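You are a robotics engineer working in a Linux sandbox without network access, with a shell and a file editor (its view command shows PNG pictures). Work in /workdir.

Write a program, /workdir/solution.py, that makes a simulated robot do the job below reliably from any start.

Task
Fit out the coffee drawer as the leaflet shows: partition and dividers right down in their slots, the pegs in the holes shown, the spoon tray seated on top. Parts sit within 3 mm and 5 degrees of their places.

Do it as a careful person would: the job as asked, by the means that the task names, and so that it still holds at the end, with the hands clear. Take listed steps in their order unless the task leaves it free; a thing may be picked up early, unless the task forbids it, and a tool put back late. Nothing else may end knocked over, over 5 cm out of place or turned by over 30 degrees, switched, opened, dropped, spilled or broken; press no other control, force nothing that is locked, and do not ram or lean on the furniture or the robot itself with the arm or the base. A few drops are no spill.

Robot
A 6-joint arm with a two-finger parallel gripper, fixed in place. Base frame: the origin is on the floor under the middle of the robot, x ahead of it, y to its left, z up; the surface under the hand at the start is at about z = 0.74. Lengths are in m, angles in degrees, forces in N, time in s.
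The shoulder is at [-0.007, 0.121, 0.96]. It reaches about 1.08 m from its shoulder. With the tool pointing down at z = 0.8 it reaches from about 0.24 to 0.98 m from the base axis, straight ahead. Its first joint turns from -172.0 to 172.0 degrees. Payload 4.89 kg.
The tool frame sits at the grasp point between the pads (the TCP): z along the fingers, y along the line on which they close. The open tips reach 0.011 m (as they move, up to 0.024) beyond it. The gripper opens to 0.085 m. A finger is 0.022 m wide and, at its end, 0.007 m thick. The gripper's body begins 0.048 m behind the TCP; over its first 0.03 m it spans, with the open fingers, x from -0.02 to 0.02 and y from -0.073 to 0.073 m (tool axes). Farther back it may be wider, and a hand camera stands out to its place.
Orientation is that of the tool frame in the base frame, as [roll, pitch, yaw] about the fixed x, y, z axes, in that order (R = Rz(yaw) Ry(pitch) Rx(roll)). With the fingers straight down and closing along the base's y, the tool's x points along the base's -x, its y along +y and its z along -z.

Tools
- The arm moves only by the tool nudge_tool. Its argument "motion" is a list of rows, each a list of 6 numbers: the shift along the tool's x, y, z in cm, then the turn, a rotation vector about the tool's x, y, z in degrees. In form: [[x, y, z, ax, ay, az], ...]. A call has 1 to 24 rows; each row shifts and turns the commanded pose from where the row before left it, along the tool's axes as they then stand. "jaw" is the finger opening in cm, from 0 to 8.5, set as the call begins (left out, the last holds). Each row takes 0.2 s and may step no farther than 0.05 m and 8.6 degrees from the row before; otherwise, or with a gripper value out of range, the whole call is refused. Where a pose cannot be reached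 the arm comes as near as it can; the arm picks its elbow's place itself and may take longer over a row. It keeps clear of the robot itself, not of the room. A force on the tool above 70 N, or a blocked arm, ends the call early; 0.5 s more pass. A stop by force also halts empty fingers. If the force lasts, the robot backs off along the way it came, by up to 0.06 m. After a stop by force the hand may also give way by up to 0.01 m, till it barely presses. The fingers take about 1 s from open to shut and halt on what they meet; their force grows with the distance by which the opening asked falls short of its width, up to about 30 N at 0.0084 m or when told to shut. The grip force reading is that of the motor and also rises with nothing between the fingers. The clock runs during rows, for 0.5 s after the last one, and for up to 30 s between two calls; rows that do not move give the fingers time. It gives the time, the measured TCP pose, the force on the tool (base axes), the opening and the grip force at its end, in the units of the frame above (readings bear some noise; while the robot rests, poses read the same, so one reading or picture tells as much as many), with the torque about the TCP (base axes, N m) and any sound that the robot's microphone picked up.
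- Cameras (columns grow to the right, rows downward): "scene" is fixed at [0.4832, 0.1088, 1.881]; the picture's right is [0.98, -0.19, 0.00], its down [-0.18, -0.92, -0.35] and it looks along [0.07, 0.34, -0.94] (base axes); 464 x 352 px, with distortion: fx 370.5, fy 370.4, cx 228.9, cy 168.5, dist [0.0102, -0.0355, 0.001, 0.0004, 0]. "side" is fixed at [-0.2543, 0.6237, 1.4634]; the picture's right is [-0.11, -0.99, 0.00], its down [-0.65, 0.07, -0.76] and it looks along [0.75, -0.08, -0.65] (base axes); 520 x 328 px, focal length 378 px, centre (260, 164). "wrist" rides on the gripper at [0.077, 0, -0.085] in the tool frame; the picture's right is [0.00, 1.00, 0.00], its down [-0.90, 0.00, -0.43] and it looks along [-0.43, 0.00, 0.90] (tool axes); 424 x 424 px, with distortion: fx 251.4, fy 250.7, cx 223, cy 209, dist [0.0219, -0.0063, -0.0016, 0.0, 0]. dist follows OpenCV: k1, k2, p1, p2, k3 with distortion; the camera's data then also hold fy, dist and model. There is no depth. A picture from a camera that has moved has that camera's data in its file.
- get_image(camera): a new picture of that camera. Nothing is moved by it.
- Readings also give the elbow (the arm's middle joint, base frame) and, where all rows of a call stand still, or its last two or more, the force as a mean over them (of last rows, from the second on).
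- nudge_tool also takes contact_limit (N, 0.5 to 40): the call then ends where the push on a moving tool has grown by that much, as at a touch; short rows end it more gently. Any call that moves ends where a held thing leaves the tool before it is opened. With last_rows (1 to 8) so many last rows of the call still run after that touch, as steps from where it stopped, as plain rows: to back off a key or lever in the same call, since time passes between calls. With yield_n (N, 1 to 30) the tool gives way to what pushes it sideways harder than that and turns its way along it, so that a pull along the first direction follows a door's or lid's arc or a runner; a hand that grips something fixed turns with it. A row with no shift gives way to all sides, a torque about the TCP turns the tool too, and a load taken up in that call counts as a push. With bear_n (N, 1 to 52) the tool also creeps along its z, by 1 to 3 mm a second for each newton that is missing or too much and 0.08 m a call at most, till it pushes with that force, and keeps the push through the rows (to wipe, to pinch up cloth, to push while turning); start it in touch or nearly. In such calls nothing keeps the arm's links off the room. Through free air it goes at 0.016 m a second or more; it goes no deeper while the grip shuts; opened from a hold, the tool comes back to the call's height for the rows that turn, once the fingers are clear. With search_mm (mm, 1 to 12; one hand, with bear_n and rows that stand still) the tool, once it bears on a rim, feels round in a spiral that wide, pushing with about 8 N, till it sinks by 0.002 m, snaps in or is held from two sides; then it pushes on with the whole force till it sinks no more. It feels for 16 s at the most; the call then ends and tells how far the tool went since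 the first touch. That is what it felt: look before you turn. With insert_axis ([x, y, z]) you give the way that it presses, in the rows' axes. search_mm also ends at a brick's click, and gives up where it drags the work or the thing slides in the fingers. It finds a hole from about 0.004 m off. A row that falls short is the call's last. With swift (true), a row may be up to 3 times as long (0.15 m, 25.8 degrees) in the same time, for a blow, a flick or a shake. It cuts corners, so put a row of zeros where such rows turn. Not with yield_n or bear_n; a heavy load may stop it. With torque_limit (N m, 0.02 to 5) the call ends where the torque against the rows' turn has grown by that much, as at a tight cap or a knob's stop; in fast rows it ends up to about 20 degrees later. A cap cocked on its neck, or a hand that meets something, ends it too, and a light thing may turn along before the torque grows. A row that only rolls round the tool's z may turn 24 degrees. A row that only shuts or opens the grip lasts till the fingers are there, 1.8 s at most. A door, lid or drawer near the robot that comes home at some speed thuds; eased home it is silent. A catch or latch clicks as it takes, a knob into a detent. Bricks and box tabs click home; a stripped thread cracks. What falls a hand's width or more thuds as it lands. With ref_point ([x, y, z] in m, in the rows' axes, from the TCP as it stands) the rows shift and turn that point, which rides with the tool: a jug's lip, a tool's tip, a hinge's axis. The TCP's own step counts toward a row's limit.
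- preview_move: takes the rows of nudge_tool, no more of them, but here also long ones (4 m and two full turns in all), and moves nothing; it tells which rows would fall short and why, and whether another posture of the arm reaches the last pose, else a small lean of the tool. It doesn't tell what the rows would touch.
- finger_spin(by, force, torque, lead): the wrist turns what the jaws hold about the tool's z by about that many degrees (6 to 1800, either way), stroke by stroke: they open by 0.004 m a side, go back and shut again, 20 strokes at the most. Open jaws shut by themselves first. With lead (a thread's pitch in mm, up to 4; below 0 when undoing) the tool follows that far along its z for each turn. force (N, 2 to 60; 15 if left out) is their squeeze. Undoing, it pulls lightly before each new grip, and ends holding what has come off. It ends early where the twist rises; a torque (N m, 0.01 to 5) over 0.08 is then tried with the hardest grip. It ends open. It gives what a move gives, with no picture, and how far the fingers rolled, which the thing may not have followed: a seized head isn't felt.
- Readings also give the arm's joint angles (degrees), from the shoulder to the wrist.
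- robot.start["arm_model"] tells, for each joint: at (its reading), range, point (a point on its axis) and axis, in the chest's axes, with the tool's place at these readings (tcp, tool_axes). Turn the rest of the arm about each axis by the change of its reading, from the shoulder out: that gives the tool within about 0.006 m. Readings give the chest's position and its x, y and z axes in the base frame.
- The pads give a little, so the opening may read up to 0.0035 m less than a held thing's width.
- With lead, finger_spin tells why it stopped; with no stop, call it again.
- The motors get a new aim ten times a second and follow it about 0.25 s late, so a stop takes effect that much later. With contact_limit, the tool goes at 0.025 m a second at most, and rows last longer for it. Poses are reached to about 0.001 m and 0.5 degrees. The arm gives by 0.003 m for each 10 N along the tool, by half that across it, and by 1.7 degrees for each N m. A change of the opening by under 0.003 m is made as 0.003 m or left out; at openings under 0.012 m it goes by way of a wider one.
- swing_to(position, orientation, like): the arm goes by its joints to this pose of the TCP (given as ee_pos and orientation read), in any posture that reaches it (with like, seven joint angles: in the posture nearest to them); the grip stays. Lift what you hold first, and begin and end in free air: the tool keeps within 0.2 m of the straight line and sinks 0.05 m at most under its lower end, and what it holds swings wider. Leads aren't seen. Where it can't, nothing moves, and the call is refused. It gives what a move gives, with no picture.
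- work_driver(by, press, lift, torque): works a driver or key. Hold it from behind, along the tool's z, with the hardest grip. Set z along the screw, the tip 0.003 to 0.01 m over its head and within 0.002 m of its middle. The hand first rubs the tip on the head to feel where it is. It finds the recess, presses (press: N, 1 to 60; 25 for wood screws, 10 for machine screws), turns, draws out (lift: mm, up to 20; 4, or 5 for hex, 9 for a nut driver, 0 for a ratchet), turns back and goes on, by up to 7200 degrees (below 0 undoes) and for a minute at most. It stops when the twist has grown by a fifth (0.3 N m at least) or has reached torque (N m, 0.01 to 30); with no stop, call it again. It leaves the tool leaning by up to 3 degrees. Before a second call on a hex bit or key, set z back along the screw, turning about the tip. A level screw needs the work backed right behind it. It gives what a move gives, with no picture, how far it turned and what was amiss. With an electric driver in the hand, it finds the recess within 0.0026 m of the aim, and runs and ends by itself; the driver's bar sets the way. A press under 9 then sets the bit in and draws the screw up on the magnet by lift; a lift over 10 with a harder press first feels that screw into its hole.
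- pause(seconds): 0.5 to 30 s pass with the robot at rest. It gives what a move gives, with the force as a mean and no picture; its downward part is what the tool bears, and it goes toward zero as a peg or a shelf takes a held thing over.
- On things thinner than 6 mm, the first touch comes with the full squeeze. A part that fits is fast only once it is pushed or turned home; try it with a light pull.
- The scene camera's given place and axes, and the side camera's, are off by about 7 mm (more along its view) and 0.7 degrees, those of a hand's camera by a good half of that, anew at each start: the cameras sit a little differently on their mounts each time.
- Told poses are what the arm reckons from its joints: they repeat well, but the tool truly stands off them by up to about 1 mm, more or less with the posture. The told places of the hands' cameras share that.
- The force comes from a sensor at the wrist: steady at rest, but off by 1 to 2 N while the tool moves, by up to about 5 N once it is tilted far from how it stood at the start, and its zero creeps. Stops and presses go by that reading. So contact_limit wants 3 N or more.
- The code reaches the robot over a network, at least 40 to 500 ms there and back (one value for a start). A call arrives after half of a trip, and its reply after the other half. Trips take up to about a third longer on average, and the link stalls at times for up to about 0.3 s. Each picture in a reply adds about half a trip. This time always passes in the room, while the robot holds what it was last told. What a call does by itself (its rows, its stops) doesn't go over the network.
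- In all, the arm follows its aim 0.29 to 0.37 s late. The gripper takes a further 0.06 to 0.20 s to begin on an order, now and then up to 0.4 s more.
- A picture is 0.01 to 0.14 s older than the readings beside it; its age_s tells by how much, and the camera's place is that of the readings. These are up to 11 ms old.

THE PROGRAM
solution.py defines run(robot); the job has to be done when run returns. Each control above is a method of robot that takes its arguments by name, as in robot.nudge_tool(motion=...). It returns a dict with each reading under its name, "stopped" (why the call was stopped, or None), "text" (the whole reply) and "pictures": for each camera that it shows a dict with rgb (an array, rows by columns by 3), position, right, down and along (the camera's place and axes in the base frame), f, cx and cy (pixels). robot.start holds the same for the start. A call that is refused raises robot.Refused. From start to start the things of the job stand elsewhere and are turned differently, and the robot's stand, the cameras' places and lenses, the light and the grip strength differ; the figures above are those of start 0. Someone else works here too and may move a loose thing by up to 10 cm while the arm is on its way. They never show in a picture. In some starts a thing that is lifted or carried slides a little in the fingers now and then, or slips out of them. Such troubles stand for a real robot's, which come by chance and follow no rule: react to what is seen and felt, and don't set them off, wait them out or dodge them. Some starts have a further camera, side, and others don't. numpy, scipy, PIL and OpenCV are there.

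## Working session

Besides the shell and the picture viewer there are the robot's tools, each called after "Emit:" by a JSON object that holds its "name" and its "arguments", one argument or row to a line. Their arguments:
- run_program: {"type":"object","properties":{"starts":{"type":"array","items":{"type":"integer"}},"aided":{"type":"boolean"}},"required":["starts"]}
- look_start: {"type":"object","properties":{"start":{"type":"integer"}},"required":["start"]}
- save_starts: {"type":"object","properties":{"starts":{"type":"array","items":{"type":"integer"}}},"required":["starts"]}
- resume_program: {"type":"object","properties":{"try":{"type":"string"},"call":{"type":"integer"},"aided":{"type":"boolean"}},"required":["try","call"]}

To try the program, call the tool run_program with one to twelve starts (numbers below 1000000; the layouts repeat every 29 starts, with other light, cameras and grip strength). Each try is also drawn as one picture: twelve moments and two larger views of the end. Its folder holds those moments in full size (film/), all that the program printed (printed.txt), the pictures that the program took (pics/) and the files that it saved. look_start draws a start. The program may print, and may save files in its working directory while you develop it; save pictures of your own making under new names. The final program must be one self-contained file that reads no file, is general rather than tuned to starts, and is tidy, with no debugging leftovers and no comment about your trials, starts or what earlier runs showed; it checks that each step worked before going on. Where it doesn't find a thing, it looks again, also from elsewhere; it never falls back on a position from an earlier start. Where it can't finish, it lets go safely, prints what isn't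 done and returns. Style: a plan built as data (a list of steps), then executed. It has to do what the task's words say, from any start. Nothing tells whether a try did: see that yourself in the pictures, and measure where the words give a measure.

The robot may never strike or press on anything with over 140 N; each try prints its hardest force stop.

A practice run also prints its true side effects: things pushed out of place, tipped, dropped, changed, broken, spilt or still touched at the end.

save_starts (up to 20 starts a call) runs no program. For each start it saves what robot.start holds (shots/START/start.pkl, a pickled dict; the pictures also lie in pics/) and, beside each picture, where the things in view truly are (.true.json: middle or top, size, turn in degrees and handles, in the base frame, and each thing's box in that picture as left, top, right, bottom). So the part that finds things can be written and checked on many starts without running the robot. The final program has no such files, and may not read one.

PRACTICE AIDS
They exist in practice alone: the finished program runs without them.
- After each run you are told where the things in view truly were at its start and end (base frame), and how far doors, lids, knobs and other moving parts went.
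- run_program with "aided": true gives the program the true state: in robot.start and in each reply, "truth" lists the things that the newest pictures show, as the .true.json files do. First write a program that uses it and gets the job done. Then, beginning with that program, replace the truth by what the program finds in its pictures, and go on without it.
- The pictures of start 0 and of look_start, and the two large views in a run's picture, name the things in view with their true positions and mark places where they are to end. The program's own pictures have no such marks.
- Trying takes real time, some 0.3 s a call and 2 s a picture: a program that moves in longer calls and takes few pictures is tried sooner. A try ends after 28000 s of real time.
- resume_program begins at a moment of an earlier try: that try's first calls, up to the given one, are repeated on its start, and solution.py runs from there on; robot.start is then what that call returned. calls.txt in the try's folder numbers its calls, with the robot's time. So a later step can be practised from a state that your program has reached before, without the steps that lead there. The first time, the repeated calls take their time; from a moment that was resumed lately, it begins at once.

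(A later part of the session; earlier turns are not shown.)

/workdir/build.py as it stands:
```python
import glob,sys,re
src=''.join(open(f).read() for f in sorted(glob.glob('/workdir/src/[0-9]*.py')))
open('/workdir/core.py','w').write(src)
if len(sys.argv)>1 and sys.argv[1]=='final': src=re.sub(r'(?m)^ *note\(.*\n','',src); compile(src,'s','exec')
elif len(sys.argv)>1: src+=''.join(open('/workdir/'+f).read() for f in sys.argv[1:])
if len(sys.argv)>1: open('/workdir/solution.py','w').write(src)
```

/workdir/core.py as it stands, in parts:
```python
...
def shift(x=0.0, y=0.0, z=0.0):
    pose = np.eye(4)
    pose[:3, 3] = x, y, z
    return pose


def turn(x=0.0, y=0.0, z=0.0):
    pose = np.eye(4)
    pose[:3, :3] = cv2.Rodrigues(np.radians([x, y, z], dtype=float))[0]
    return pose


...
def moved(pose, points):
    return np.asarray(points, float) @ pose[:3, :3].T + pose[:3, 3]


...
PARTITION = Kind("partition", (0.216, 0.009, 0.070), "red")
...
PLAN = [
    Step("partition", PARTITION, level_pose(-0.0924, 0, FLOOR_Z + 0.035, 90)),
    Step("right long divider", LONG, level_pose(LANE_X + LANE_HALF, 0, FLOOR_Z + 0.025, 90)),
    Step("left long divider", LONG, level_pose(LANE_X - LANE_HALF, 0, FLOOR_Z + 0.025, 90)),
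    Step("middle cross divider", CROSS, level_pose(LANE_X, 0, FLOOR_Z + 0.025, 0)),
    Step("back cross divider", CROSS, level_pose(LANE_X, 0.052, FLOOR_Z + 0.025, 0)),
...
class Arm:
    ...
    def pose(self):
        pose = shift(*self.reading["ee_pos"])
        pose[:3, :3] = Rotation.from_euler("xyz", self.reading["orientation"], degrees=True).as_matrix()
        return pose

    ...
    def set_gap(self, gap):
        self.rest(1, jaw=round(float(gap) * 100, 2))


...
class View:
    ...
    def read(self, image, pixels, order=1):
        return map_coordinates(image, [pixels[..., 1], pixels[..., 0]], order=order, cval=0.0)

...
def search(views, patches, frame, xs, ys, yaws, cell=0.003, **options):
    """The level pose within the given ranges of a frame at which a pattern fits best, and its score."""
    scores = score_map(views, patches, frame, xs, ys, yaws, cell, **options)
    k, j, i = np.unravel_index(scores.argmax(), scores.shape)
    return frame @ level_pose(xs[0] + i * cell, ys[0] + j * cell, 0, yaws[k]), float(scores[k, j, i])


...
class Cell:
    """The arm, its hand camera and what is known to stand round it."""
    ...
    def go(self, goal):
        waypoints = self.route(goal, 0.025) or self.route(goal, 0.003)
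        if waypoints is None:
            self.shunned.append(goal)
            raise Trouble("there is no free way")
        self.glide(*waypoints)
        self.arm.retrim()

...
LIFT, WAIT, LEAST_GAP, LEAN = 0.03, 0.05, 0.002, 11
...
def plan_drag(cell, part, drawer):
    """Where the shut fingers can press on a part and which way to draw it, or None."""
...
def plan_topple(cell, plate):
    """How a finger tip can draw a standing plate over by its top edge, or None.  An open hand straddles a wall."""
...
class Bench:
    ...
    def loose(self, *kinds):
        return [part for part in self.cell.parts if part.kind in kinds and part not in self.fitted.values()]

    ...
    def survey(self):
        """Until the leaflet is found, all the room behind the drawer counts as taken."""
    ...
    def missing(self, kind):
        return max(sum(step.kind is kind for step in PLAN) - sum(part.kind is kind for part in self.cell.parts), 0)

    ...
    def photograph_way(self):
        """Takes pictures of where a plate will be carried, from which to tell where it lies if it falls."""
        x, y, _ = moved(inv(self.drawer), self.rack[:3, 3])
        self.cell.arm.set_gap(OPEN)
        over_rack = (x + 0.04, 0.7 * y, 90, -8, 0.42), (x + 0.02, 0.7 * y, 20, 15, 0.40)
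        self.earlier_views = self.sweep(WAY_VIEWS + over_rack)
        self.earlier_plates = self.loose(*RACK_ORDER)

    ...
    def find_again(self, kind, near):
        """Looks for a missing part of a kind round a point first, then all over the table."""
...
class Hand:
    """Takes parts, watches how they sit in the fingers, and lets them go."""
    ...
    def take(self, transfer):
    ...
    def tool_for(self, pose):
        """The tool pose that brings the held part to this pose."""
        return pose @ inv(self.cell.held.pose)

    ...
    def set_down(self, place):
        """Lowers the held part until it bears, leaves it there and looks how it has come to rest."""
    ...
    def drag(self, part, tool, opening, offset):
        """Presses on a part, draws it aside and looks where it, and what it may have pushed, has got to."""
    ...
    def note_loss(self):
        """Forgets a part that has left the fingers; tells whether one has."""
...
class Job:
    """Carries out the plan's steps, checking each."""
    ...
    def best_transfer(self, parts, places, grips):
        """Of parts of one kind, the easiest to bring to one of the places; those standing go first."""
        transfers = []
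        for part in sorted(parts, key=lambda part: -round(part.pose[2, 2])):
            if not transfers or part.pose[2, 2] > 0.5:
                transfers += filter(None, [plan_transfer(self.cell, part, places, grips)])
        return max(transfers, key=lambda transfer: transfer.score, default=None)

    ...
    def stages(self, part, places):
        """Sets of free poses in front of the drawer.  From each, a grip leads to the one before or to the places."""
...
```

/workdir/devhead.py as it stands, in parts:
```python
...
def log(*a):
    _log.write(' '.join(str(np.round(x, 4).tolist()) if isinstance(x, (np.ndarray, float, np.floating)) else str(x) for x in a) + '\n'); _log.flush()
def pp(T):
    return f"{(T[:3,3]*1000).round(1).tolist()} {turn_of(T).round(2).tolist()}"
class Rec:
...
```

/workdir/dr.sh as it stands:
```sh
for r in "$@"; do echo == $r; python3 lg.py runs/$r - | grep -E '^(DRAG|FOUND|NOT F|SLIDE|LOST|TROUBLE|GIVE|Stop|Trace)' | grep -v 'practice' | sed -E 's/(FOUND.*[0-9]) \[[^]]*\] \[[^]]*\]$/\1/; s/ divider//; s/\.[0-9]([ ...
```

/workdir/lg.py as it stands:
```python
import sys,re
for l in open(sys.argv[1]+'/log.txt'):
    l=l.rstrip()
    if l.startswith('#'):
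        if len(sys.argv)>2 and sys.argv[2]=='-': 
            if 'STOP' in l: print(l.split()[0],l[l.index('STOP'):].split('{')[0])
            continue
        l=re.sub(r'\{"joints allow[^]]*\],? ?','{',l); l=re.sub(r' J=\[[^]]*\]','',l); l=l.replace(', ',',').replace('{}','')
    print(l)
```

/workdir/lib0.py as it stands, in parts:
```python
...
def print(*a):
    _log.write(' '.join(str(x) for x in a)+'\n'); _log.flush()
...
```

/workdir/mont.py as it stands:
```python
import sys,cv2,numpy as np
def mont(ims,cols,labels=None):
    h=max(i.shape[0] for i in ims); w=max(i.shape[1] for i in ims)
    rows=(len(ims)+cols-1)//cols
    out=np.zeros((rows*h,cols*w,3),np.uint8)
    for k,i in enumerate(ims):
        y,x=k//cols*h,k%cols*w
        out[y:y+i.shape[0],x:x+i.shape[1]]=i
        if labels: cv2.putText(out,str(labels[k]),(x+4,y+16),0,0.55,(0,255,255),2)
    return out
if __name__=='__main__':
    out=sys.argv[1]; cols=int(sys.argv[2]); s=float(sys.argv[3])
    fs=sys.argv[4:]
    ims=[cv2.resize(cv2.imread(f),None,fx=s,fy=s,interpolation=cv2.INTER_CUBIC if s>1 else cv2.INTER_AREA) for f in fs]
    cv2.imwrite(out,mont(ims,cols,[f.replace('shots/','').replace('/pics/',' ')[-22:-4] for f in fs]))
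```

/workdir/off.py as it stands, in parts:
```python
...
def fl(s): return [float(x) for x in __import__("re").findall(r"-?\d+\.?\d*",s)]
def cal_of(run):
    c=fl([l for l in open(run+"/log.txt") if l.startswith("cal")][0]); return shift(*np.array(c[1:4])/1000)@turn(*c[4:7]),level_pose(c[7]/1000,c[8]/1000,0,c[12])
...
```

```bash
cd /workdir; sh dr.sh 040_start66 040_start63 040_start70 | grep -v -E '^(LOST|FOUND [a-z]* \[(-?[0-9]{2}|1[0-9]{2}|20[0-9]), -(1[34]|2[78]))'
```

```text
== 040_start66
FOUND partition [-300, 0, 785] [20, 11, 89] 0.8809
SLIDE [-528, 15, 0] [0, 0, 66] [-69, -80, 775] [-116, -116, -20]
FOUND partition [-319, -4, 745] [68, 68, 69] 0.8626
DRAG partition [-319, -4, 773] [-0, 180, 0] 0 [-0.1037, -0.0368, 0]
FOUND partition [-349, -18, 744] [61, 78, 78] 0.9263
SLIDE [-443, 28, 0] [0, 0, 68] [-69, -80, 775] [-116, -116, -20]
FOUND long [-294, 6, 765] [15, 15, 89] 0.7396
SLIDE [-531, 12, 0] [0, 0, 68] [-69, -44, 775] [-116, 116, 20]
FOUND long [-294, 6, 765] [15, 15, 89] 0.7387
DRAG long [-243, 6, 800] [-127, 127, 0] 0.085 [-0.0267, 0.0227, -0]
FOUND long [-311, 7, 743] [72, 72, 67] 0.8032
DRAG long [-311, 7, 770] [-0, 180, 0] 0 [-0.0688, 0.0128, 0]
FOUND long [-369, -26, 743] [66, 72, 72] 0.9668
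FOUND long [202, -228, 765] [0, 0, 29] 0.895
SLIDE [-444, 28, 0] [0, 0, 68] [-69, -44, 775] [-116, 116, 20]
FOUND long [-302, 4, 760] [-32, 32, -85] 0.8124
SLIDE [-537, 9, 0] [0, 0, 68] [-69, -8, 775] [-116, 116, 20]
FOUND long [-302, 3, 760] [-31, 32, -85] 0.7931
DRAG long [-307, 3, 788] [0, 180, 0] 0 [-0.1037, -0.0367, 0]
FOUND long [-310, 4, 743] [-70, 70, -68] 0.8117
DRAG long [-310, 4, 770] [-0, 180, 0] 0 [-0.0688, 0.0128, 0]
FOUND long [-369, -29, 744] [66, 72, 73] 0.969
TROUBLE left long stopped in row 6: the held thing left the tool; the commanded pose is now the meas
NOT FOUND long [-573, 48, 772] [8, -12, -110] 0.132
FOUND long [100, -229, 766] [-0, -0, 59] 0.9619
SLIDE [-444, 28, 0] [0, 0, 68] [-69, -8, 775] [-116, 116, 20]
FOUND cross [-293, 8, 765] [-14, 14, -89] 0.6655
SLIDE [-537, 6, 0] [0, 0, 68] [-69, -8, 775] [-116, 116, 20]
FOUND cross [-293, 8, 766] [-15, 14, -89] 0.6586
DRAG cross [-300, 8, 813] [179, -0, 15] 0 [-0.0266, 0.0228, 0]
FOUND cross [-325, 7, 743] [70, -68, -66] 0.8622
DRAG cross [-325, 7, 770] [-0, 180, -0] 0 [-0.0393, 0.0074, 0]
FOUND cross [-358, -8, 743] [71, -66, -65] 0.9017
FOUND cross [200, -229, 766] [-0, -0, 60] 0.893
SLIDE [-445, 28, 0] [0, 0, 68] [-69, -8, 775] [-116, 116, 20]
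== 040_start63
FOUND partition [-299, 3, 774] [14, 15, 89] 0.9163
SLIDE [-540, -90, 0] [0, 0, 80] [-69, -80, 775] [-116, 116, 20]
FOUND partition [-299, 3, 775] [14, 15, 89] 0.9097
DRAG partition [-244, 3, 819] [-127, 127, 0] 0.085 [-0.0272, 0.0221, -0]
FOUND partition [-321, 3, 744] [-69, -69, 69] 0.8883
DRAG partition [-321, 3, 773] [-0, 180, 0] 0 [-0.0247, 0.0655, 0]
FOUND partition [-381, 38, 745] [-68, 66, -69] 0.9819
FOUND partition [0, -280, 775] [-0, -0, 59] 0.9757
SLIDE [-451, -76, 0] [0, 0, 80] [-69, -80, 775] [-116, 116, 20]
TROUBLE right long stopped in row 3: the held thing left the tool; the commanded pose is now the mea
FOUND long [-298, 6, 764] [-21, 22, -88] 0.7439
SLIDE [-540, -93, 0] [0, 0, 80] [-69, -44, 775] [-116, 116, 20]
FOUND long [-298, 6, 763] [-22, 22, -88] 0.753
DRAG long [-243, 5, 796] [-127, 127, 0] 0.085 [-0.027, 0.0222, 0]
FOUND long [-311, 6, 744] [-71, 72, -67] 0.8258
DRAG long [-311, 6, 770] [0, 180, -0] 0 [-0.0248, 0.0655, 0]
FOUND long [-370, 41, 744] [67, 70, 71] 0.9632
TROUBLE right long stopped in row 10: the held thing left the tool; the commanded pose is now the me
NOT FOUND long [-575, -74, 780] [-35, -28, 76] 0.1414
FOUND long [-397, -10, 744] [-65, -71, 73] 0.9764
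TROUBLE right long stopped in row 7: the held thing left the tool; the commanded pose is now the mea
NOT FOUND long [-582, -55, 773] [-10, -8, 78] 0.1344
FOUND long [-397, -9, 744] [-66, -72, 73] 0.9734
TROUBLE right long the fingers missed the long divider
NOT FOUND long [-588, -88, 773] [-9, -8, 79] 0.1068
FOUND long [-331, 55, 744] [73, -66, -62] 0.9571
DRAG long [-331, 55, 770] [-0, 180, 0] 0 [-0.0141, 0.0374, 0]
FOUND long [-365, 75, 744] [73, -65, -63] 0.9707
SLIDE [-451, -76, 0] [0, 0, 80] [-69, -44, 775] [-116, 116, 20]
FOUND long [-312, 7, 745] [68, 69, 69] 0.8049
SLIDE [-543, -93, 0] [0, 0, 80] [-69, -8, 775] [-116, 116, 20]
FOUND long [-312, 7, 743] [71, 72, 68] 0.8142
DRAG long [-312, 7, 770] [-0, 180, -0] 0 [-0.0247, 0.0655, 0]
FOUND long [-369, 43, 744] [66, 70, 71] 0.9723
NOT FOUND long [28, -110, 811] [96, 55, 102] 0.1455
FOUND long [41, -249, 744] [-70, 69, -67] 0.9129
TROUBLE left long the hand met something on its way to the long divider
TROUBLE left long stopped in row 7: the held thing left the tool; the commanded pose is now the meas
FOUND long [31, -258, 744] [-68, -68, 69] 0.9183
SLIDE [-452, -76, 0] [0, 0, 80] [-69, -8, 775] [-116, 116, 20]
FOUND cross [-299, 8, 761] [-26, 25, -87] 0.7148
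SLIDE [-543, -93, 0] [0, 0, 80] [-69, -8, 775] [-116, 116, 20]
FOUND cross [-299, 8, 762] [-25, 25, -87] 0.7018
DRAG cross [-261, -18, 804] [-126, 127, 0] 0.05 [-0.0269, 0.0223, 0]
FOUND cross [-311, 8, 742] [-71, 71, -67] 0.7224
DRAG cross [-311, 8, 770] [0, 180, -0] 0 [-0.0248, 0.0655, 0]
FOUND cross [-370, 44, 742] [67, 67, 70] 0.8941
FOUND cross [199, -230, 765] [-0, -0, 59] 0.8726
SLIDE [-452, -76, 0] [0, 0, 80] [-69, -8, 775] [-116, 116, 20]
== 040_start70
FOUND partition [-297, 2, 775] [-11, 11, -89] 0.9006
DRAG partition [-245, 2, 820] [-126, 127, 0] 0.085 [0.0235, 0.026, -0]
FOUND partition [-339, 0, 757] [-74, 61, -71] 0.936
SLIDE [-540, -166, 0] [0, 0, 92] [-69, -80, 775] [-116, 116, 20]
FOUND partition [-400, -26, 756] [-63, 81, -88] 0.9382
NOT FOUND partition [-246, -211, 825] [-26, -81, 30] 0.0386
FOUND partition [-253, -276, 745] [-69, 69, -69] 0.9823
NOT FOUND partition [-250, -203, 836] [4, -72, 47] 0.0195
FOUND partition [-251, -269, 745] [-68, 69, -69] 0.9681
NOT FOUND partition [-246, -215, 824] [-16, -76, 42] 0.041
FOUND partition [-250, -271, 745] [68, 69, 68] 0.9703
FOUND partition [-251, -139, 847] [120, 12, 120] 0.8518
FOUND partition [-1, -279, 775] [-0, -0, 60] 0.9545
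SLIDE [-451, -148, 0] [0, 0, 92] [-69, -80, 775] [-116, 116, 20]
FOUND long [-312, 3, 743] [72, 72, 67] 0.8319
SLIDE [-543, -169, 0] [0, 0, 92] [-69, -44, 775] [-116, 116, 20]
FOUND long [-312, 3, 744] [70, 71, 68] 0.8323
DRAG long [-312, 3, 770] [0, 180, 0] 0 [0.0142, 0.0685, 0]
FOUND long [-369, -30, 744] [67, 71, 72] 0.993
FOUND long [-250, -147, 849] [-36, -79, 45] 0.3836
TROUBLE right long the fingers missed the long divider
NOT FOUND long [-606, -185, 832] [-54, -13, -73] 0.1976
FOUND long [-250, -211, 802] [-43, 80, -45] 0.8913
FOUND long [-251, -139, 847] [119, 17, 120] 0.71
SLIDE [-451, -148, 0] [0, 0, 92] [-69, -44, 775] [-116, 116, 20]
FOUND long [-300, 5, 763] [27, 25, 87] 0.7901
DRAG long [-243, 5, 795] [-127, 127, 0] 0.085 [0.0233, 0.0261, -0]
FOUND long [-310, 6, 744] [71, 71, 67] 0.829
SLIDE [-540, -166, 0] [0, 0, 92] [-69, -8, 775] [-116, 116, 20]
FOUND long [-310, 5, 744] [72, 72, 67] 0.8111
DRAG long [-310, 5, 770] [0, 180, -0] 0 [0.0143, 0.0685, 0]
FOUND long [-369, -28, 745] [68, 68, 70] 0.9987
NOT FOUND long [-211, -112, 851] [12, -71, -3] 0.2009
FOUND long [-254, -299, 745] [-67, 70, -71] 0.9746
FOUND long [-252, -139, 846] [118, 17, 119] 0.7144
SLIDE [-450, -148, 0] [0, 0, 92] [-69, -8, 775] [-116, 116, 20]
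FOUND cross [-297, 4, 764] [-19, 19, -88] 0.7166
DRAG cross [-260, -21, 808] [-127, 127, 0] 0.05 [0.0233, 0.0261, -0]
FOUND cross [-313, 5, 743] [-65, 65, -71] 0.7902
SLIDE [-540, -166, 0] [0, 0, 92] [-69, -8, 775] [-116, 116, 20]
FOUND cross [-312, 5, 743] [65, 66, 71] 0.7658
DRAG cross [-312, 5, 770] [0, 180, -0] 0 [0.0665, 0.0219, 0]
FOUND cross [-370, 41, 743] [66, 69, 71] 0.9152
SLIDE [-450, -148, 0] [0, 0, 92] [-69, -8, 775] [-116, 116, 20]
```

```bash
cd /workdir; cat > e14.py <<'E'
from off import *
import re,sys
def T(l):
    t=shift(*fl(re.search(r' p=\[(.*?)\]',l).group(1))); t[:3,:3]=Rotation.from_euler('xyz',fl(re.search(r' o=\[(.*?)\]',l).group(1)),degrees=True).as_matrix(); return t
for run in sorted(sum((glob.glob('runs/'+a+'_*') for a in sys.argv[1:]),[])):
    L=open(run+'/log.txt').read().split('\n'); _,D=cal_of(run)
    for i,l in enumerate(L):
        if l.startswith('STAGE') and fl(l)[2]>820:
            v=fl(l); place=shift(*np.array(v[:3])/1000)@turn(*v[3:6]); g=fl(L[i+1]); grip=shift(*np.array(g[:3])/1000)@turn(*g[3:6])
            j=next(k for k in range(i+2,len(L)) if re.match('FOUND|NOT FOUND|TROUBLE',L[k]))
            N=[x for x in L[i:j] if 'nudge' in x]; jaw=[k for k,x in enumerate(N) if "'jaw'" in x]
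            if L[j].startswith('TROUBLE'): continue
            last=N[jaw[2]-1]; e=(inv(D)@T(last)-place@grip)[:3,3]*1000
            tool=place@grip; F=inv(D)[:3,:3]@fl(re.search(r' F=\[(.*?)\]',last).group(1))
            res=fl(L[j]); ok=L[j].startswith('FOUND') and res[6]>0.5
            print('ok  ' if ok else 'FELL',run[5:],L[i+1][5:9],'grip',np.round(g[:3]).tolist(),'tiltz',(tool[:3,2]).round(2).tolist(),'dz',round(e[2],1),'F',F.round(0).tolist(),'gap',re.search(r'gap=(\S+)',last).group(1), N[jaw[2]].split()[4][:4])
E
python3 e14.py 037 039 040 | sort | cut -c1-140
```

```text
FELL 037_start17 long grip [11.0, -22.0, 0.0] tiltz [0.0, 0.75, -0.66] dz -0.6 F [-2.0, 1.0, -0.0] gap 0.0501 7.2}
FELL 037_start2 long grip [-33.0, -22.0, 0.0] tiltz [0.0, -0.95, -0.33] dz -0.1 F [2.0, 1.0, 2.0] gap 0.05 7.2}
FELL 037_start9 long grip [33.0, -22.0, 0.0] tiltz [0.0, 0.75, -0.66] dz -1.0 F [-0.0, -1.0, 3.0] gap 0.05 7.2}
FELL 040_start63 long grip [11.0, 22.0, -0.0] tiltz [0.0, 0.75, -0.66] dz -0.7 F [0.0, -1.0, 1.0] gap 0.05 7.2}
FELL 040_start70 long grip [11.0, 22.0, -0.0] tiltz [0.0, 0.75, -0.66] dz -1.1 F [2.0, -1.0, 0.0] gap 0.05 7.2}
FELL 040_start70 long grip [11.0, 22.0, -0.0] tiltz [0.0, 0.75, -0.66] dz -1.2 F [2.0, -1.0, -0.0] gap 0.05 7.2}
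FELL 040_start70 part grip [28.0, -8.0, 0.0] tiltz [0.0, 0.86, -0.52] dz 0.1 F [3.0, -2.0, 2.0] gap 0.0699 8.5}
FELL 040_start70 part grip [8.0, 16.0, -0.0] tiltz [0.0, 0.75, -0.66] dz -0.3 F [2.0, -1.0, -1.0] gap 0.0699 8.5}
FELL 040_start70 part grip [8.0, 16.0, -0.0] tiltz [0.0, 0.75, -0.66] dz 0.4 F [2.0, -2.0, 0.0] gap 0.0699 8.5}
ok   037_start17 cros grip [11.0, -22.0, 0.0] tiltz [0.0, 0.75, -0.66] dz -0.3 F [-2.0, 1.0, 0.0] gap 0.0501 7.2}
ok   037_start17 long grip [11.0, -22.0, 0.0] tiltz [0.0, 0.75, -0.66] dz -0.1 F [-1.0, 1.0, 0.0] gap 0.0501 7.2}
ok   037_start17 long grip [11.0, -22.0, 0.0] tiltz [0.0, 0.75, -0.66] dz -0.7 F [-1.0, 2.0, 0.0] gap 0.0501 7.2}
ok   037_start2 cros grip [52.0, -20.0, 0.0] tiltz [0.0, 0.48, -0.87] dz -0.6 F [0.0, -0.0, 1.0] gap 0.05 7.2}
ok   037_start2 long grip [-33.0, -23.0, 0.0] tiltz [0.0, -0.95, -0.33] dz -1.0 F [1.0, 1.0, 1.0] gap 0.05 7.2}
ok   037_start2 long grip [41.0, -18.0, 0.0] tiltz [0.0, 0.33, -0.95] dz 6.2 F [1.0, -1.0, 0.0] gap 0.05 7.2}
ok   037_start9 cros grip [11.0, -22.0, 0.0] tiltz [0.0, 0.75, -0.66] dz -1.7 F [-0.0, -1.0, 3.0] gap 0.05 7.2}
ok   037_start9 long grip [11.0, -22.0, 0.0] tiltz [0.0, 0.75, -0.66] dz -0.3 F [-0.0, -0.0, 3.0] gap 0.05 7.2}
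ok   037_start9 long grip [11.0, -22.0, 0.0] tiltz [0.0, 0.75, -0.66] dz 0.2 F [0.0, -1.0, 3.0] gap 0.05 7.2}
ok   039_start61 long grip [11.0, 22.0, -0.0] tiltz [0.0, 0.75, -0.66] dz -0.2 F [-1.0, -0.0, 2.0] gap 0.0499 7.2}
ok   040_start63 cros grip [11.0, 22.0, -0.0] tiltz [0.0, 0.75, -0.66] dz 0.1 F [-0.0, 0.0, 1.0] gap 0.05 7.2}
ok   040_start63 long grip [7.0, -22.0, 0.0] tiltz [0.0, 0.86, -0.52] dz -1.3 F [-0.0, -0.0, -0.0] gap 0.05 7.2}
ok   040_start63 long grip [7.0, -22.0, 0.0] tiltz [0.0, 0.86, -0.52] dz 0.3 F [0.0, -1.0, 1.0] gap 0.05 7.2}
ok   040_start63 long grip [7.0, 22.0, -0.0] tiltz [0.0, 0.86, -0.52] dz 2.9 F [0.0, -1.0, 1.0] gap 0.05 7.2}
ok   040_start63 part grip [8.0, 16.0, -0.0] tiltz [0.0, 0.75, -0.66] dz -0.7 F [0.0, 1.0, 1.0] gap 0.07 8.5}
ok   040_start66 cros grip [11.0, -22.0, 0.0] tiltz [0.0, 0.75, -0.66] dz 1.6 F [1.0, 0.0, 0.0] gap 0.05 7.2}
ok   040_start66 long grip [11.0, 22.0, -0.0] tiltz [0.0, 0.75, -0.66] dz -0.2 F [2.0, 1.0, 1.0] gap 0.05 7.2}
ok   040_start66 long grip [11.0, 22.0, -0.0] tiltz [0.0, 0.75, -0.66] dz -0.9 F [2.0, 1.0, 0.0] gap 0.05 7.2}
ok   040_start66 part grip [33.0, 16.0, -0.0] tiltz [0.0, 0.63, -0.78] dz 0.4 F [1.0, 2.0, 0.0] gap 0.07 8.5}
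ok   040_start70 cros grip [-11.0, 22.0, -0.0] tiltz [-0.0, 0.75, -0.66] dz 2.9 F [1.0, -1.0, 0.0] gap 0.05 7.2}
ok   040_start70 long grip [11.0, 22.0, -0.0] tiltz [0.0, 0.75, -0.66] dz -1.0 F [1.0, -2.0, 1.0] gap 0.05 7.2}
ok   040_start70 long grip [33.0, 14.0, -0.0] tiltz [0.0, 0.75, -0.66] dz 0.4 F [2.0, -1.0, 0.0] gap 0.05 7.2}
ok   040_start70 part grip [8.0, 16.0, -0.0] tiltz [0.0, 0.75, -0.66] dz 2.6 F [2.0, -2.0, 0.0] gap 0.0699 8.5}
```

```bash
cd /workdir; cat > x5.py <<'E'


_run = run
def run(robot):
    global LEAN
    robot = Rec(robot); job = Job(robot); bench, hand, cell = job.bench, job.hand, job.cell
    def truth(tag):
        robot.get_image(camera="scene")
        for t in robot.truth or []:
            if t["name"] == "drawer partition":
                log("TRUTH", tag, (moved(inv(bench.drawer), t["centre"]) * 1000).round(), t.get("tilt"), t.get("foot_top_z"))
    _go, _let = Cell.go, Hand.let_go
    def let_go(self):
        truth("down"); self.arm.set_gap(self.grip.opening); truth("open")
        part = _let(self); truth("away")
        return part
    try:
        bench.survey()
        for k in range(14):
            try:
                if cell.held: hand.set_down(hand.origin)
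                if bench.missing(PARTITION): bench.find_again(PARTITION, hand.last_seen)
                part, = bench.loose(PARTITION)
                if not part.astray: bench.photograph_way()
                LEAN = (11, 11, 18, 18)[k % 4]
                ready, leaning, lying = job.stages(part, bench.drawer @ PLAN[0].place[None])
                flat = abs(part.pose[2, 1]) > 0.95
                lying = np.array([p for p in lying if abs(p[2, 1]) > 0.95])
                tr = job.best_transfer([part], leaning if flat else lying, all_grips)
                if tr is None:
                    tr = job.best_transfer([part], ready, all_grips) if not flat else None
                if tr is None:
                    log("NO TRANSFER", flat, LEAN); continue
                log("CYCLE", flat, LEAN, pp(tr.grip.tool)); hand.take(tr)
                Hand.let_go = let_go if flat else _let
                if flat:
                    cell.go(shift(z=WAIT) @ hand.tool_for(tr.place)); truth("hover")
                hand.set_down(tr.place)
            except Trouble as t:
                log("TROUBLE", t); hand.note_loss()
    except Exception:
        log(_tb.format_exc()); print(_tb.format_exc())
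E
python3 build.py devhead.py x5.py; python3 lint.py
```

```text
unknown attrs ['SIGNS']
unused ['_b', '_run', '_time'] []
```

Emit:
{"name": "run_program", "arguments": {
  "starts": [70,61],
  "aided": true
}}

```text
start 70: the program ran to its end; ended at 1218 s after 357 calls; force stops 0; side effects: none; picture: runs/041_start70/film.png
truly, at the start (base frame, m): coffee drawer middle [0.466, -0.568, 0.793], turned -132.0 degrees; drawer partition middle [0.557, -0.287, 0.781], turned -40.0 degrees; long divider middle [0.58, -0.26, 0.771], turned -40.0 degrees; long divider middle [0.604, -0.232, 0.771], turned -40.0 degrees; cross divider middle [0.627, -0.205, 0.771], turned -40.0 degrees; cross divider middle [0.65, -0.178, 0.771], turned -40.0 degrees; cross divider middle [0.673, -0.15, 0.771], turned -40.0 degrees; saucer peg middle [0.311, -0.737, 0.751], turned 85.0 degrees; saucer peg middle [0.247, -0.729, 0.783], turned -146.0 degrees; saucer peg middle [0.277, -0.774, 0.783], turned -146.0 degrees; saucer peg middle [0.467, -0.944, 0.774], turned 174.0 degrees; spoon tray middle [0.26, -1.001, 0.754], turned 31.0 degrees; slotted divider holder middle [0.615, -0.219, 0.75], turned -130.0 degrees
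truly, at the end (base frame, m): coffee drawer middle [0.466, -0.568, 0.793], turned -132.0 degrees; drawer partition middle [0.348, -0.319, 0.775], turned -42.0 degrees; long divider middle [0.581, -0.26, 0.771], turned -40.0 degrees; long divider middle [0.604, -0.232, 0.771], turned -40.0 degrees; cross divider middle [0.627, -0.205, 0.771], turned -40.0 degrees; cross divider middle [0.65, -0.177, 0.771], turned -40.0 degrees; cross divider middle [0.674, -0.15, 0.771], turned -40.0 degrees; saucer peg middle [0.311, -0.737, 0.751], turned 85.0 degrees; saucer peg middle [0.247, -0.729, 0.783], turned -146.0 degrees; saucer peg middle [0.277, -0.774, 0.783], turned -146.0 degrees; saucer peg middle [0.467, -0.944, 0.774], turned 174.0 degrees; spoon tray middle [0.26, -1.001, 0.754], turned 31.0 degrees; slotted divider holder middle [0.616, -0.218, 0.75], turned -130.0 degrees

start 61: the program ran to its end; ended at 850 s after 355 calls; force stops 0; side effects: none; picture: runs/041_start61/film.png
truly, at the start (base frame, m): coffee drawer middle [0.661, -0.064, 0.793], turned -82.0 degrees; drawer partition middle [0.683, 0.21, 0.781], turned 18.0 degrees; long divider middle [0.672, 0.244, 0.771], turned 18.0 degrees; long divider middle [0.661, 0.278, 0.771], turned 18.0 degrees; cross divider middle [0.65, 0.312, 0.771], turned 18.0 degrees; cross divider middle [0.639, 0.347, 0.771], turned 18.0 degrees; cross divider middle [0.628, 0.381, 0.771], turned 18.0 degrees; saucer peg middle [0.465, -0.379, 0.774], turned -107.0 degrees; saucer peg middle [0.566, -0.375, 0.774], turned 170.0 degrees; saucer peg middle [0.864, -0.349, 0.774], turned 117.0 degrees; saucer peg middle [0.89, -0.292, 0.774], turned -102.0 degrees; spoon tray middle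 [0.695, -0.489, 0.754], turned -70.0 degrees; slotted divider holder middle [0.656, 0.295, 0.75], turned -72.0 degrees
truly, at the end (base frame, m): coffee drawer middle [0.661, -0.064, 0.793], turned -82.0 degrees; drawer partition middle [0.474, -0.182, 0.775], turned -52.0 degrees; long divider middle [0.672, 0.244, 0.771], turned 18.0 degrees; long divider middle [0.661, 0.278, 0.771], turned 18.0 degrees; cross divider middle [0.65, 0.312, 0.771], turned 18.0 degrees; cross divider middle [0.639, 0.346, 0.771], turned 18.0 degrees; cross divider middle [0.628, 0.381, 0.771], turned 18.0 degrees; saucer peg middle [0.465, -0.379, 0.774], turned -107.0 degrees; saucer peg middle [0.566, -0.375, 0.774], turned 170.0 degrees; saucer peg middle [0.864, -0.349, 0.774], turned 117.0 degrees; saucer peg middle [0.89, -0.292, 0.774], turned -102.0 degrees; spoon tray middle [0.695, -0.489, 0.754], turned -70.0 degrees; drilled peg block middle [0.702, -0.336, 0.75], turned -82.0 degrees
```

```bash
cd /workdir; for s in 70 61; do grep -E '^(CYCLE True|TRUTH|NO TR|TROUB|Trace)' runs/041_start$s/log.txt | sed -E 's/\.0([],])/\1/g; s/TRUTH //' | cut -c1-80 | awk '/^CYCLE|^NO|^TROUB/{printf "\n%s", substr($0,7,32); next}{printf " | %s",$0}'; done
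```

```text
(no output)
```

```bash
cd /workdir; python3 - <<'E'
s=open('x5.py').read()
i=s.index('                LEAN = (11'); j=s.index('                if tr is None:\n                    log("NO')
s=s[:i]+'''                flat = abs(part.pose[2, 1]) > 0.95
                if part.astray and abs(part.pose[2, 2]) > 0.95:
                    hand.drag(*plan_topple(cell, part)); continue
                n += flat
                LEAN = (11, 18)[n % 2]
                ready, leaning, lying = job.stages(part, bench.drawer @ PLAN[0].place[None])
                tr = job.best_transfer([part], leaning if flat else ready, all_grips)
                if tr is None and flat:
                    log("NO TRANSFER", flat, LEAN); hand.drag(*plan_drag(cell, part, bench.drawer)); continue
'''+s[j:]
s=s.replace("for k in range(14):","n = 0\n        for k in range(22):")
open('x5.py','w').write(s)
E
python3 build.py devhead.py x5.py; python3 lint.py
```

```text
unknown attrs ['SIGNS']
unused ['_b', '_run', '_time'] []
```

Emit:
{"name": "run_program", "arguments": {
  "starts": [70,61],
  "aided": true
}}

```text
start 70: the program ran to its end; ended at 2074 s after 824 calls; force stops 0; side effects: none; picture: runs/042_start70/film.png
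truly, at the start (base frame, m): coffee drawer middle [0.466, -0.568, 0.793], turned -132.0 degrees; drawer partition middle [0.557, -0.287, 0.781], turned -40.0 degrees; long divider middle [0.58, -0.26, 0.771], turned -40.0 degrees; long divider middle [0.604, -0.232, 0.771], turned -40.0 degrees; cross divider middle [0.627, -0.205, 0.771], turned -40.0 degrees; cross divider middle [0.65, -0.178, 0.771], turned -40.0 degrees; cross divider middle [0.673, -0.15, 0.771], turned -40.0 degrees; saucer peg middle [0.311, -0.737, 0.751], turned 85.0 degrees; saucer peg middle [0.247, -0.729, 0.783], turned -146.0 degrees; saucer peg middle [0.277, -0.774, 0.783], turned -146.0 degrees; saucer peg middle [0.467, -0.944, 0.774], turned 174.0 degrees; spoon tray middle [0.26, -1.001, 0.754], turned 31.0 degrees; slotted divider holder middle [0.615, -0.219, 0.75], turned -130.0 degrees
truly, at the end (base frame, m): coffee drawer middle [0.467, -0.57, 0.793], turned -131.0 degrees; drawer partition middle [0.386, -0.287, 0.744], turned -41.0 degrees; long divider middle [0.581, -0.26, 0.771], turned -40.0 degrees; long divider middle [0.604, -0.232, 0.771], turned -40.0 degrees; cross divider middle [0.627, -0.205, 0.771], turned -40.0 degrees; cross divider middle [0.65, -0.177, 0.771], turned -40.0 degrees; cross divider middle [0.674, -0.15, 0.771], turned -40.0 degrees; saucer peg middle [0.311, -0.737, 0.751], turned 85.0 degrees; saucer peg middle [0.247, -0.729, 0.783], turned -146.0 degrees; saucer peg middle [0.277, -0.774, 0.783], turned -146.0 degrees; saucer peg middle [0.467, -0.944, 0.774], turned 174.0 degrees; spoon tray middle [0.26, -1.001, 0.754], turned 31.0 degrees; slotted divider holder middle [0.615, -0.219, 0.75], turned -130.0 degrees

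start 61: the program ran to its end; ended at 1596 s after 679 calls; force stops 0; side effects: none; picture: runs/042_start61/film.png
truly, at the start (base frame, m): coffee drawer middle [0.661, -0.064, 0.793], turned -82.0 degrees; drawer partition middle [0.683, 0.21, 0.781], turned 18.0 degrees; long divider middle [0.672, 0.244, 0.771], turned 18.0 degrees; long divider middle [0.661, 0.278, 0.771], turned 18.0 degrees; cross divider middle [0.65, 0.312, 0.771], turned 18.0 degrees; cross divider middle [0.639, 0.347, 0.771], turned 18.0 degrees; cross divider middle [0.628, 0.381, 0.771], turned 18.0 degrees; saucer peg middle [0.465, -0.379, 0.774], turned -107.0 degrees; saucer peg middle [0.566, -0.375, 0.774], turned 170.0 degrees; saucer peg middle [0.864, -0.349, 0.774], turned 117.0 degrees; saucer peg middle [0.89, -0.292, 0.774], turned -102.0 degrees; spoon tray middle [0.695, -0.489, 0.754], turned -70.0 degrees; slotted divider holder middle [0.656, 0.295, 0.75], turned -72.0 degrees
truly, at the end (base frame, m):
```

```bash
cd /workdir; for s in 70 61; do grep -E '^(CYCLE True|TRUTH|NO TR|TROUB|Trace)' runs/042_start$s/log.txt | sed -E 's/\.0([],])/\1/g; s/TRUTH //; s/ \[0\.[0-9]*, 0\.[0-9]*\]//' | cut -c1-80 | awk '/^CYCLE|^NO|^TROUB/{printf "\n%s", substr($0,7,32); next}{printf " | %s",$0}'; done
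```

```text
True 18 [28.1, -15.7, 0] [20.53,
E stopped in row 10: the held th
True 11 [8.2, -16.2, 0] [29.58,  | hover [-249, -144, 899] 90 [0.792, 1.006] | down [-250, -144, 847] 90 | open [-251, -141, 845] 90 | away [-251, -141, 845] 90
True 18 [28.1, -15.7, 0] [20.53, | hover [-250, -145, 895] 90 | down [-249, -146, 844] 90 | open [-251, -270, 744] 90 | away [-251, -270, 744] 90
True 11 [8.2, -16.2, 0] [29.58, 
E stopped in row 6: the held thi
True 18 [28.1, -15.7, 0] [20.53, | hover [-220, -146, 894] 90 | down [-220, -146, 844] 90 | open [-220, -266, 744] 90 | away [-220, -266, 744] 90
True 11 [8.2, -16.2, 0] [29.58,  | hover [-250, -141, 897] 90 [0.789, 1.004] | down [-250, -141, 848] 90 | open [-250, -139, 848] 90 | away [-250, -139, 848] 90
True 18 [28.1, -15.7, 0] [20.53, | hover [-250, -146, 895] 90 | down [-250, -146, 844] 90 | open [-251, -270, 744] 90 | away [-251, -270, 744] 90
True 11 [8.2, -16.2, 0] [29.58,  | hover [-249, -140, 896] 90 [0.788, 1.004] | down [-250, -141, 848] 90 | open [-250, -139, 848] 90 | away [-250, -139, 848] 90
True 18 [28.1, 15.7, -0] [-20.53 | hover [-250, -146, 895] 90 | down [-251, -146, 844] 90 | open [-250, -273, 744] 90 | away [-250, -273, 744] 90
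True 11 [8.2, -16.2, 0] [29.58,  | hover [-250, -144, 898] 90 [0.791, 1.005] | down [-250, -143, 847] 90 | open [-249, -140, 846] 90 | away [-249, -140, 846] 90
True 18 [28.1, -15.7, 0] [20.53, | hover [-250, -146, 895] 90 | down [-250, -146, 844] 90 | open [-250, -270, 744] 90 | away [-250, -270, 744] 90
True 11 [8.2, -16.2, 0] [29.58,  | hover [-250, -144, 898] 90 [0.79, 1.005] | down [-250, -143, 847] 90 | open [-251, -274, 744] 90 | away [-251, -274, 744] 90
True 18 [-28.1, -15.7, 0] [20.53 | hover [71, -142, 894] 90 | down [70, -143, 844] 90 | open [71, -141, 843] 90 | away [71, -141, 843] 90
True 11 [8.2, -16.2, 0] [29.58,  | hover [39, -142, 896] 90 [0.789, 1.003] | down [40, -142, 847] 90 | open [41, -140, 846] 90 | away [41, -140, 846] 90
True 18 [28.1, -15.7, 0] [20.53, | hover [40, -144, 894] 90 | down [40, -144, 844] 90 | open [40, -142, 842] 90 | away [40, -142, 842] 90
True 11 [8.2, -16.2, 0] [29.58,  | hover [40, -143, 897] 90 [0.79, 1.004] | down [40, -143, 847] 90 | open [40, -140, 846] 90 | away [40, -140, 846] 90
True 18 [28.1, -15.7, 0] [20.53, | hover [40, -144, 895] 90 | down [39, -144, 844] 90 | open [39, -142, 842] 90 | away [39, -142, 842] 90
True 11 [8.2, -16.2, 0] [29.58,  | hover [40, -142, 897] 90 [0.79, 1.004] | down [40, -142, 847] 90 | open [39, -140, 846] 90 | away [39, -140, 846] 90
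True 18 [28.1, 15.7, -0] [-20.53 | hover [40, -143, 895] 90 | down [40, -143, 844] 90 | open [40, -141, 843] 90 | away [40, -141, 843] 90
```

```bash
cd /workdir && ls && wc -l src/*.py
```

```text
a1.py
a2.py
a3.py
a4.py
a5.py
a6.py
a7.py
a8.py
body.py
build.py
cam.py
col.py
col2.py
core.py
dd.py
dev.py
devhead.py
dr.sh
e1.py
e10.py
e11.py
e12.py
e13.py
e14.py
e2.py
e3.py
e4.py
e5.py
e6.py
e7.py
e8.py
e9.py
ed.py
ev.sh
final_v1.py
final_v2.py
found.pkl
geo1.py
geo2.py
geo3.py
geo4.py
ih.py
lg.py
lib0.py
lint.py
mont.py
off.py
p.py
p1.py
p2.py
pics
q.py
runs
shots
sm.py
solution.py
src
src_v1
src_v2
src_v3
src_v4
src_v5
src_v6
src_v7
src_v8
start0
t1.py
t10.py
t11.py
t12.py
t13.py
t14.py
t2.py
t3.py
t4.py
t5.py
t6.py
t7.py
t8.py
t9.py
tab.py
up.py
v
x0.pkl
x0f.pkl
x1.py
x1f.pkl
x2.py
x3.py
x3f.pkl
x4.py
x5.py
x_drift.py
x_drop.py
x_ends.py
x_ins.py
x_move.py
x_plate.py
x_probe.py
x_survey.py
   247 src/10_model.py
   179 src/20_arm.py
   229 src/30_view.py
   245 src/40_find.py
   240 src/45_stray.py
   137 src/50_cell.py
   221 src/55_grasp.py
   295 src/60_survey.py
   282 src/65_hand.py
   203 src/70_job.py
  2278 total
```

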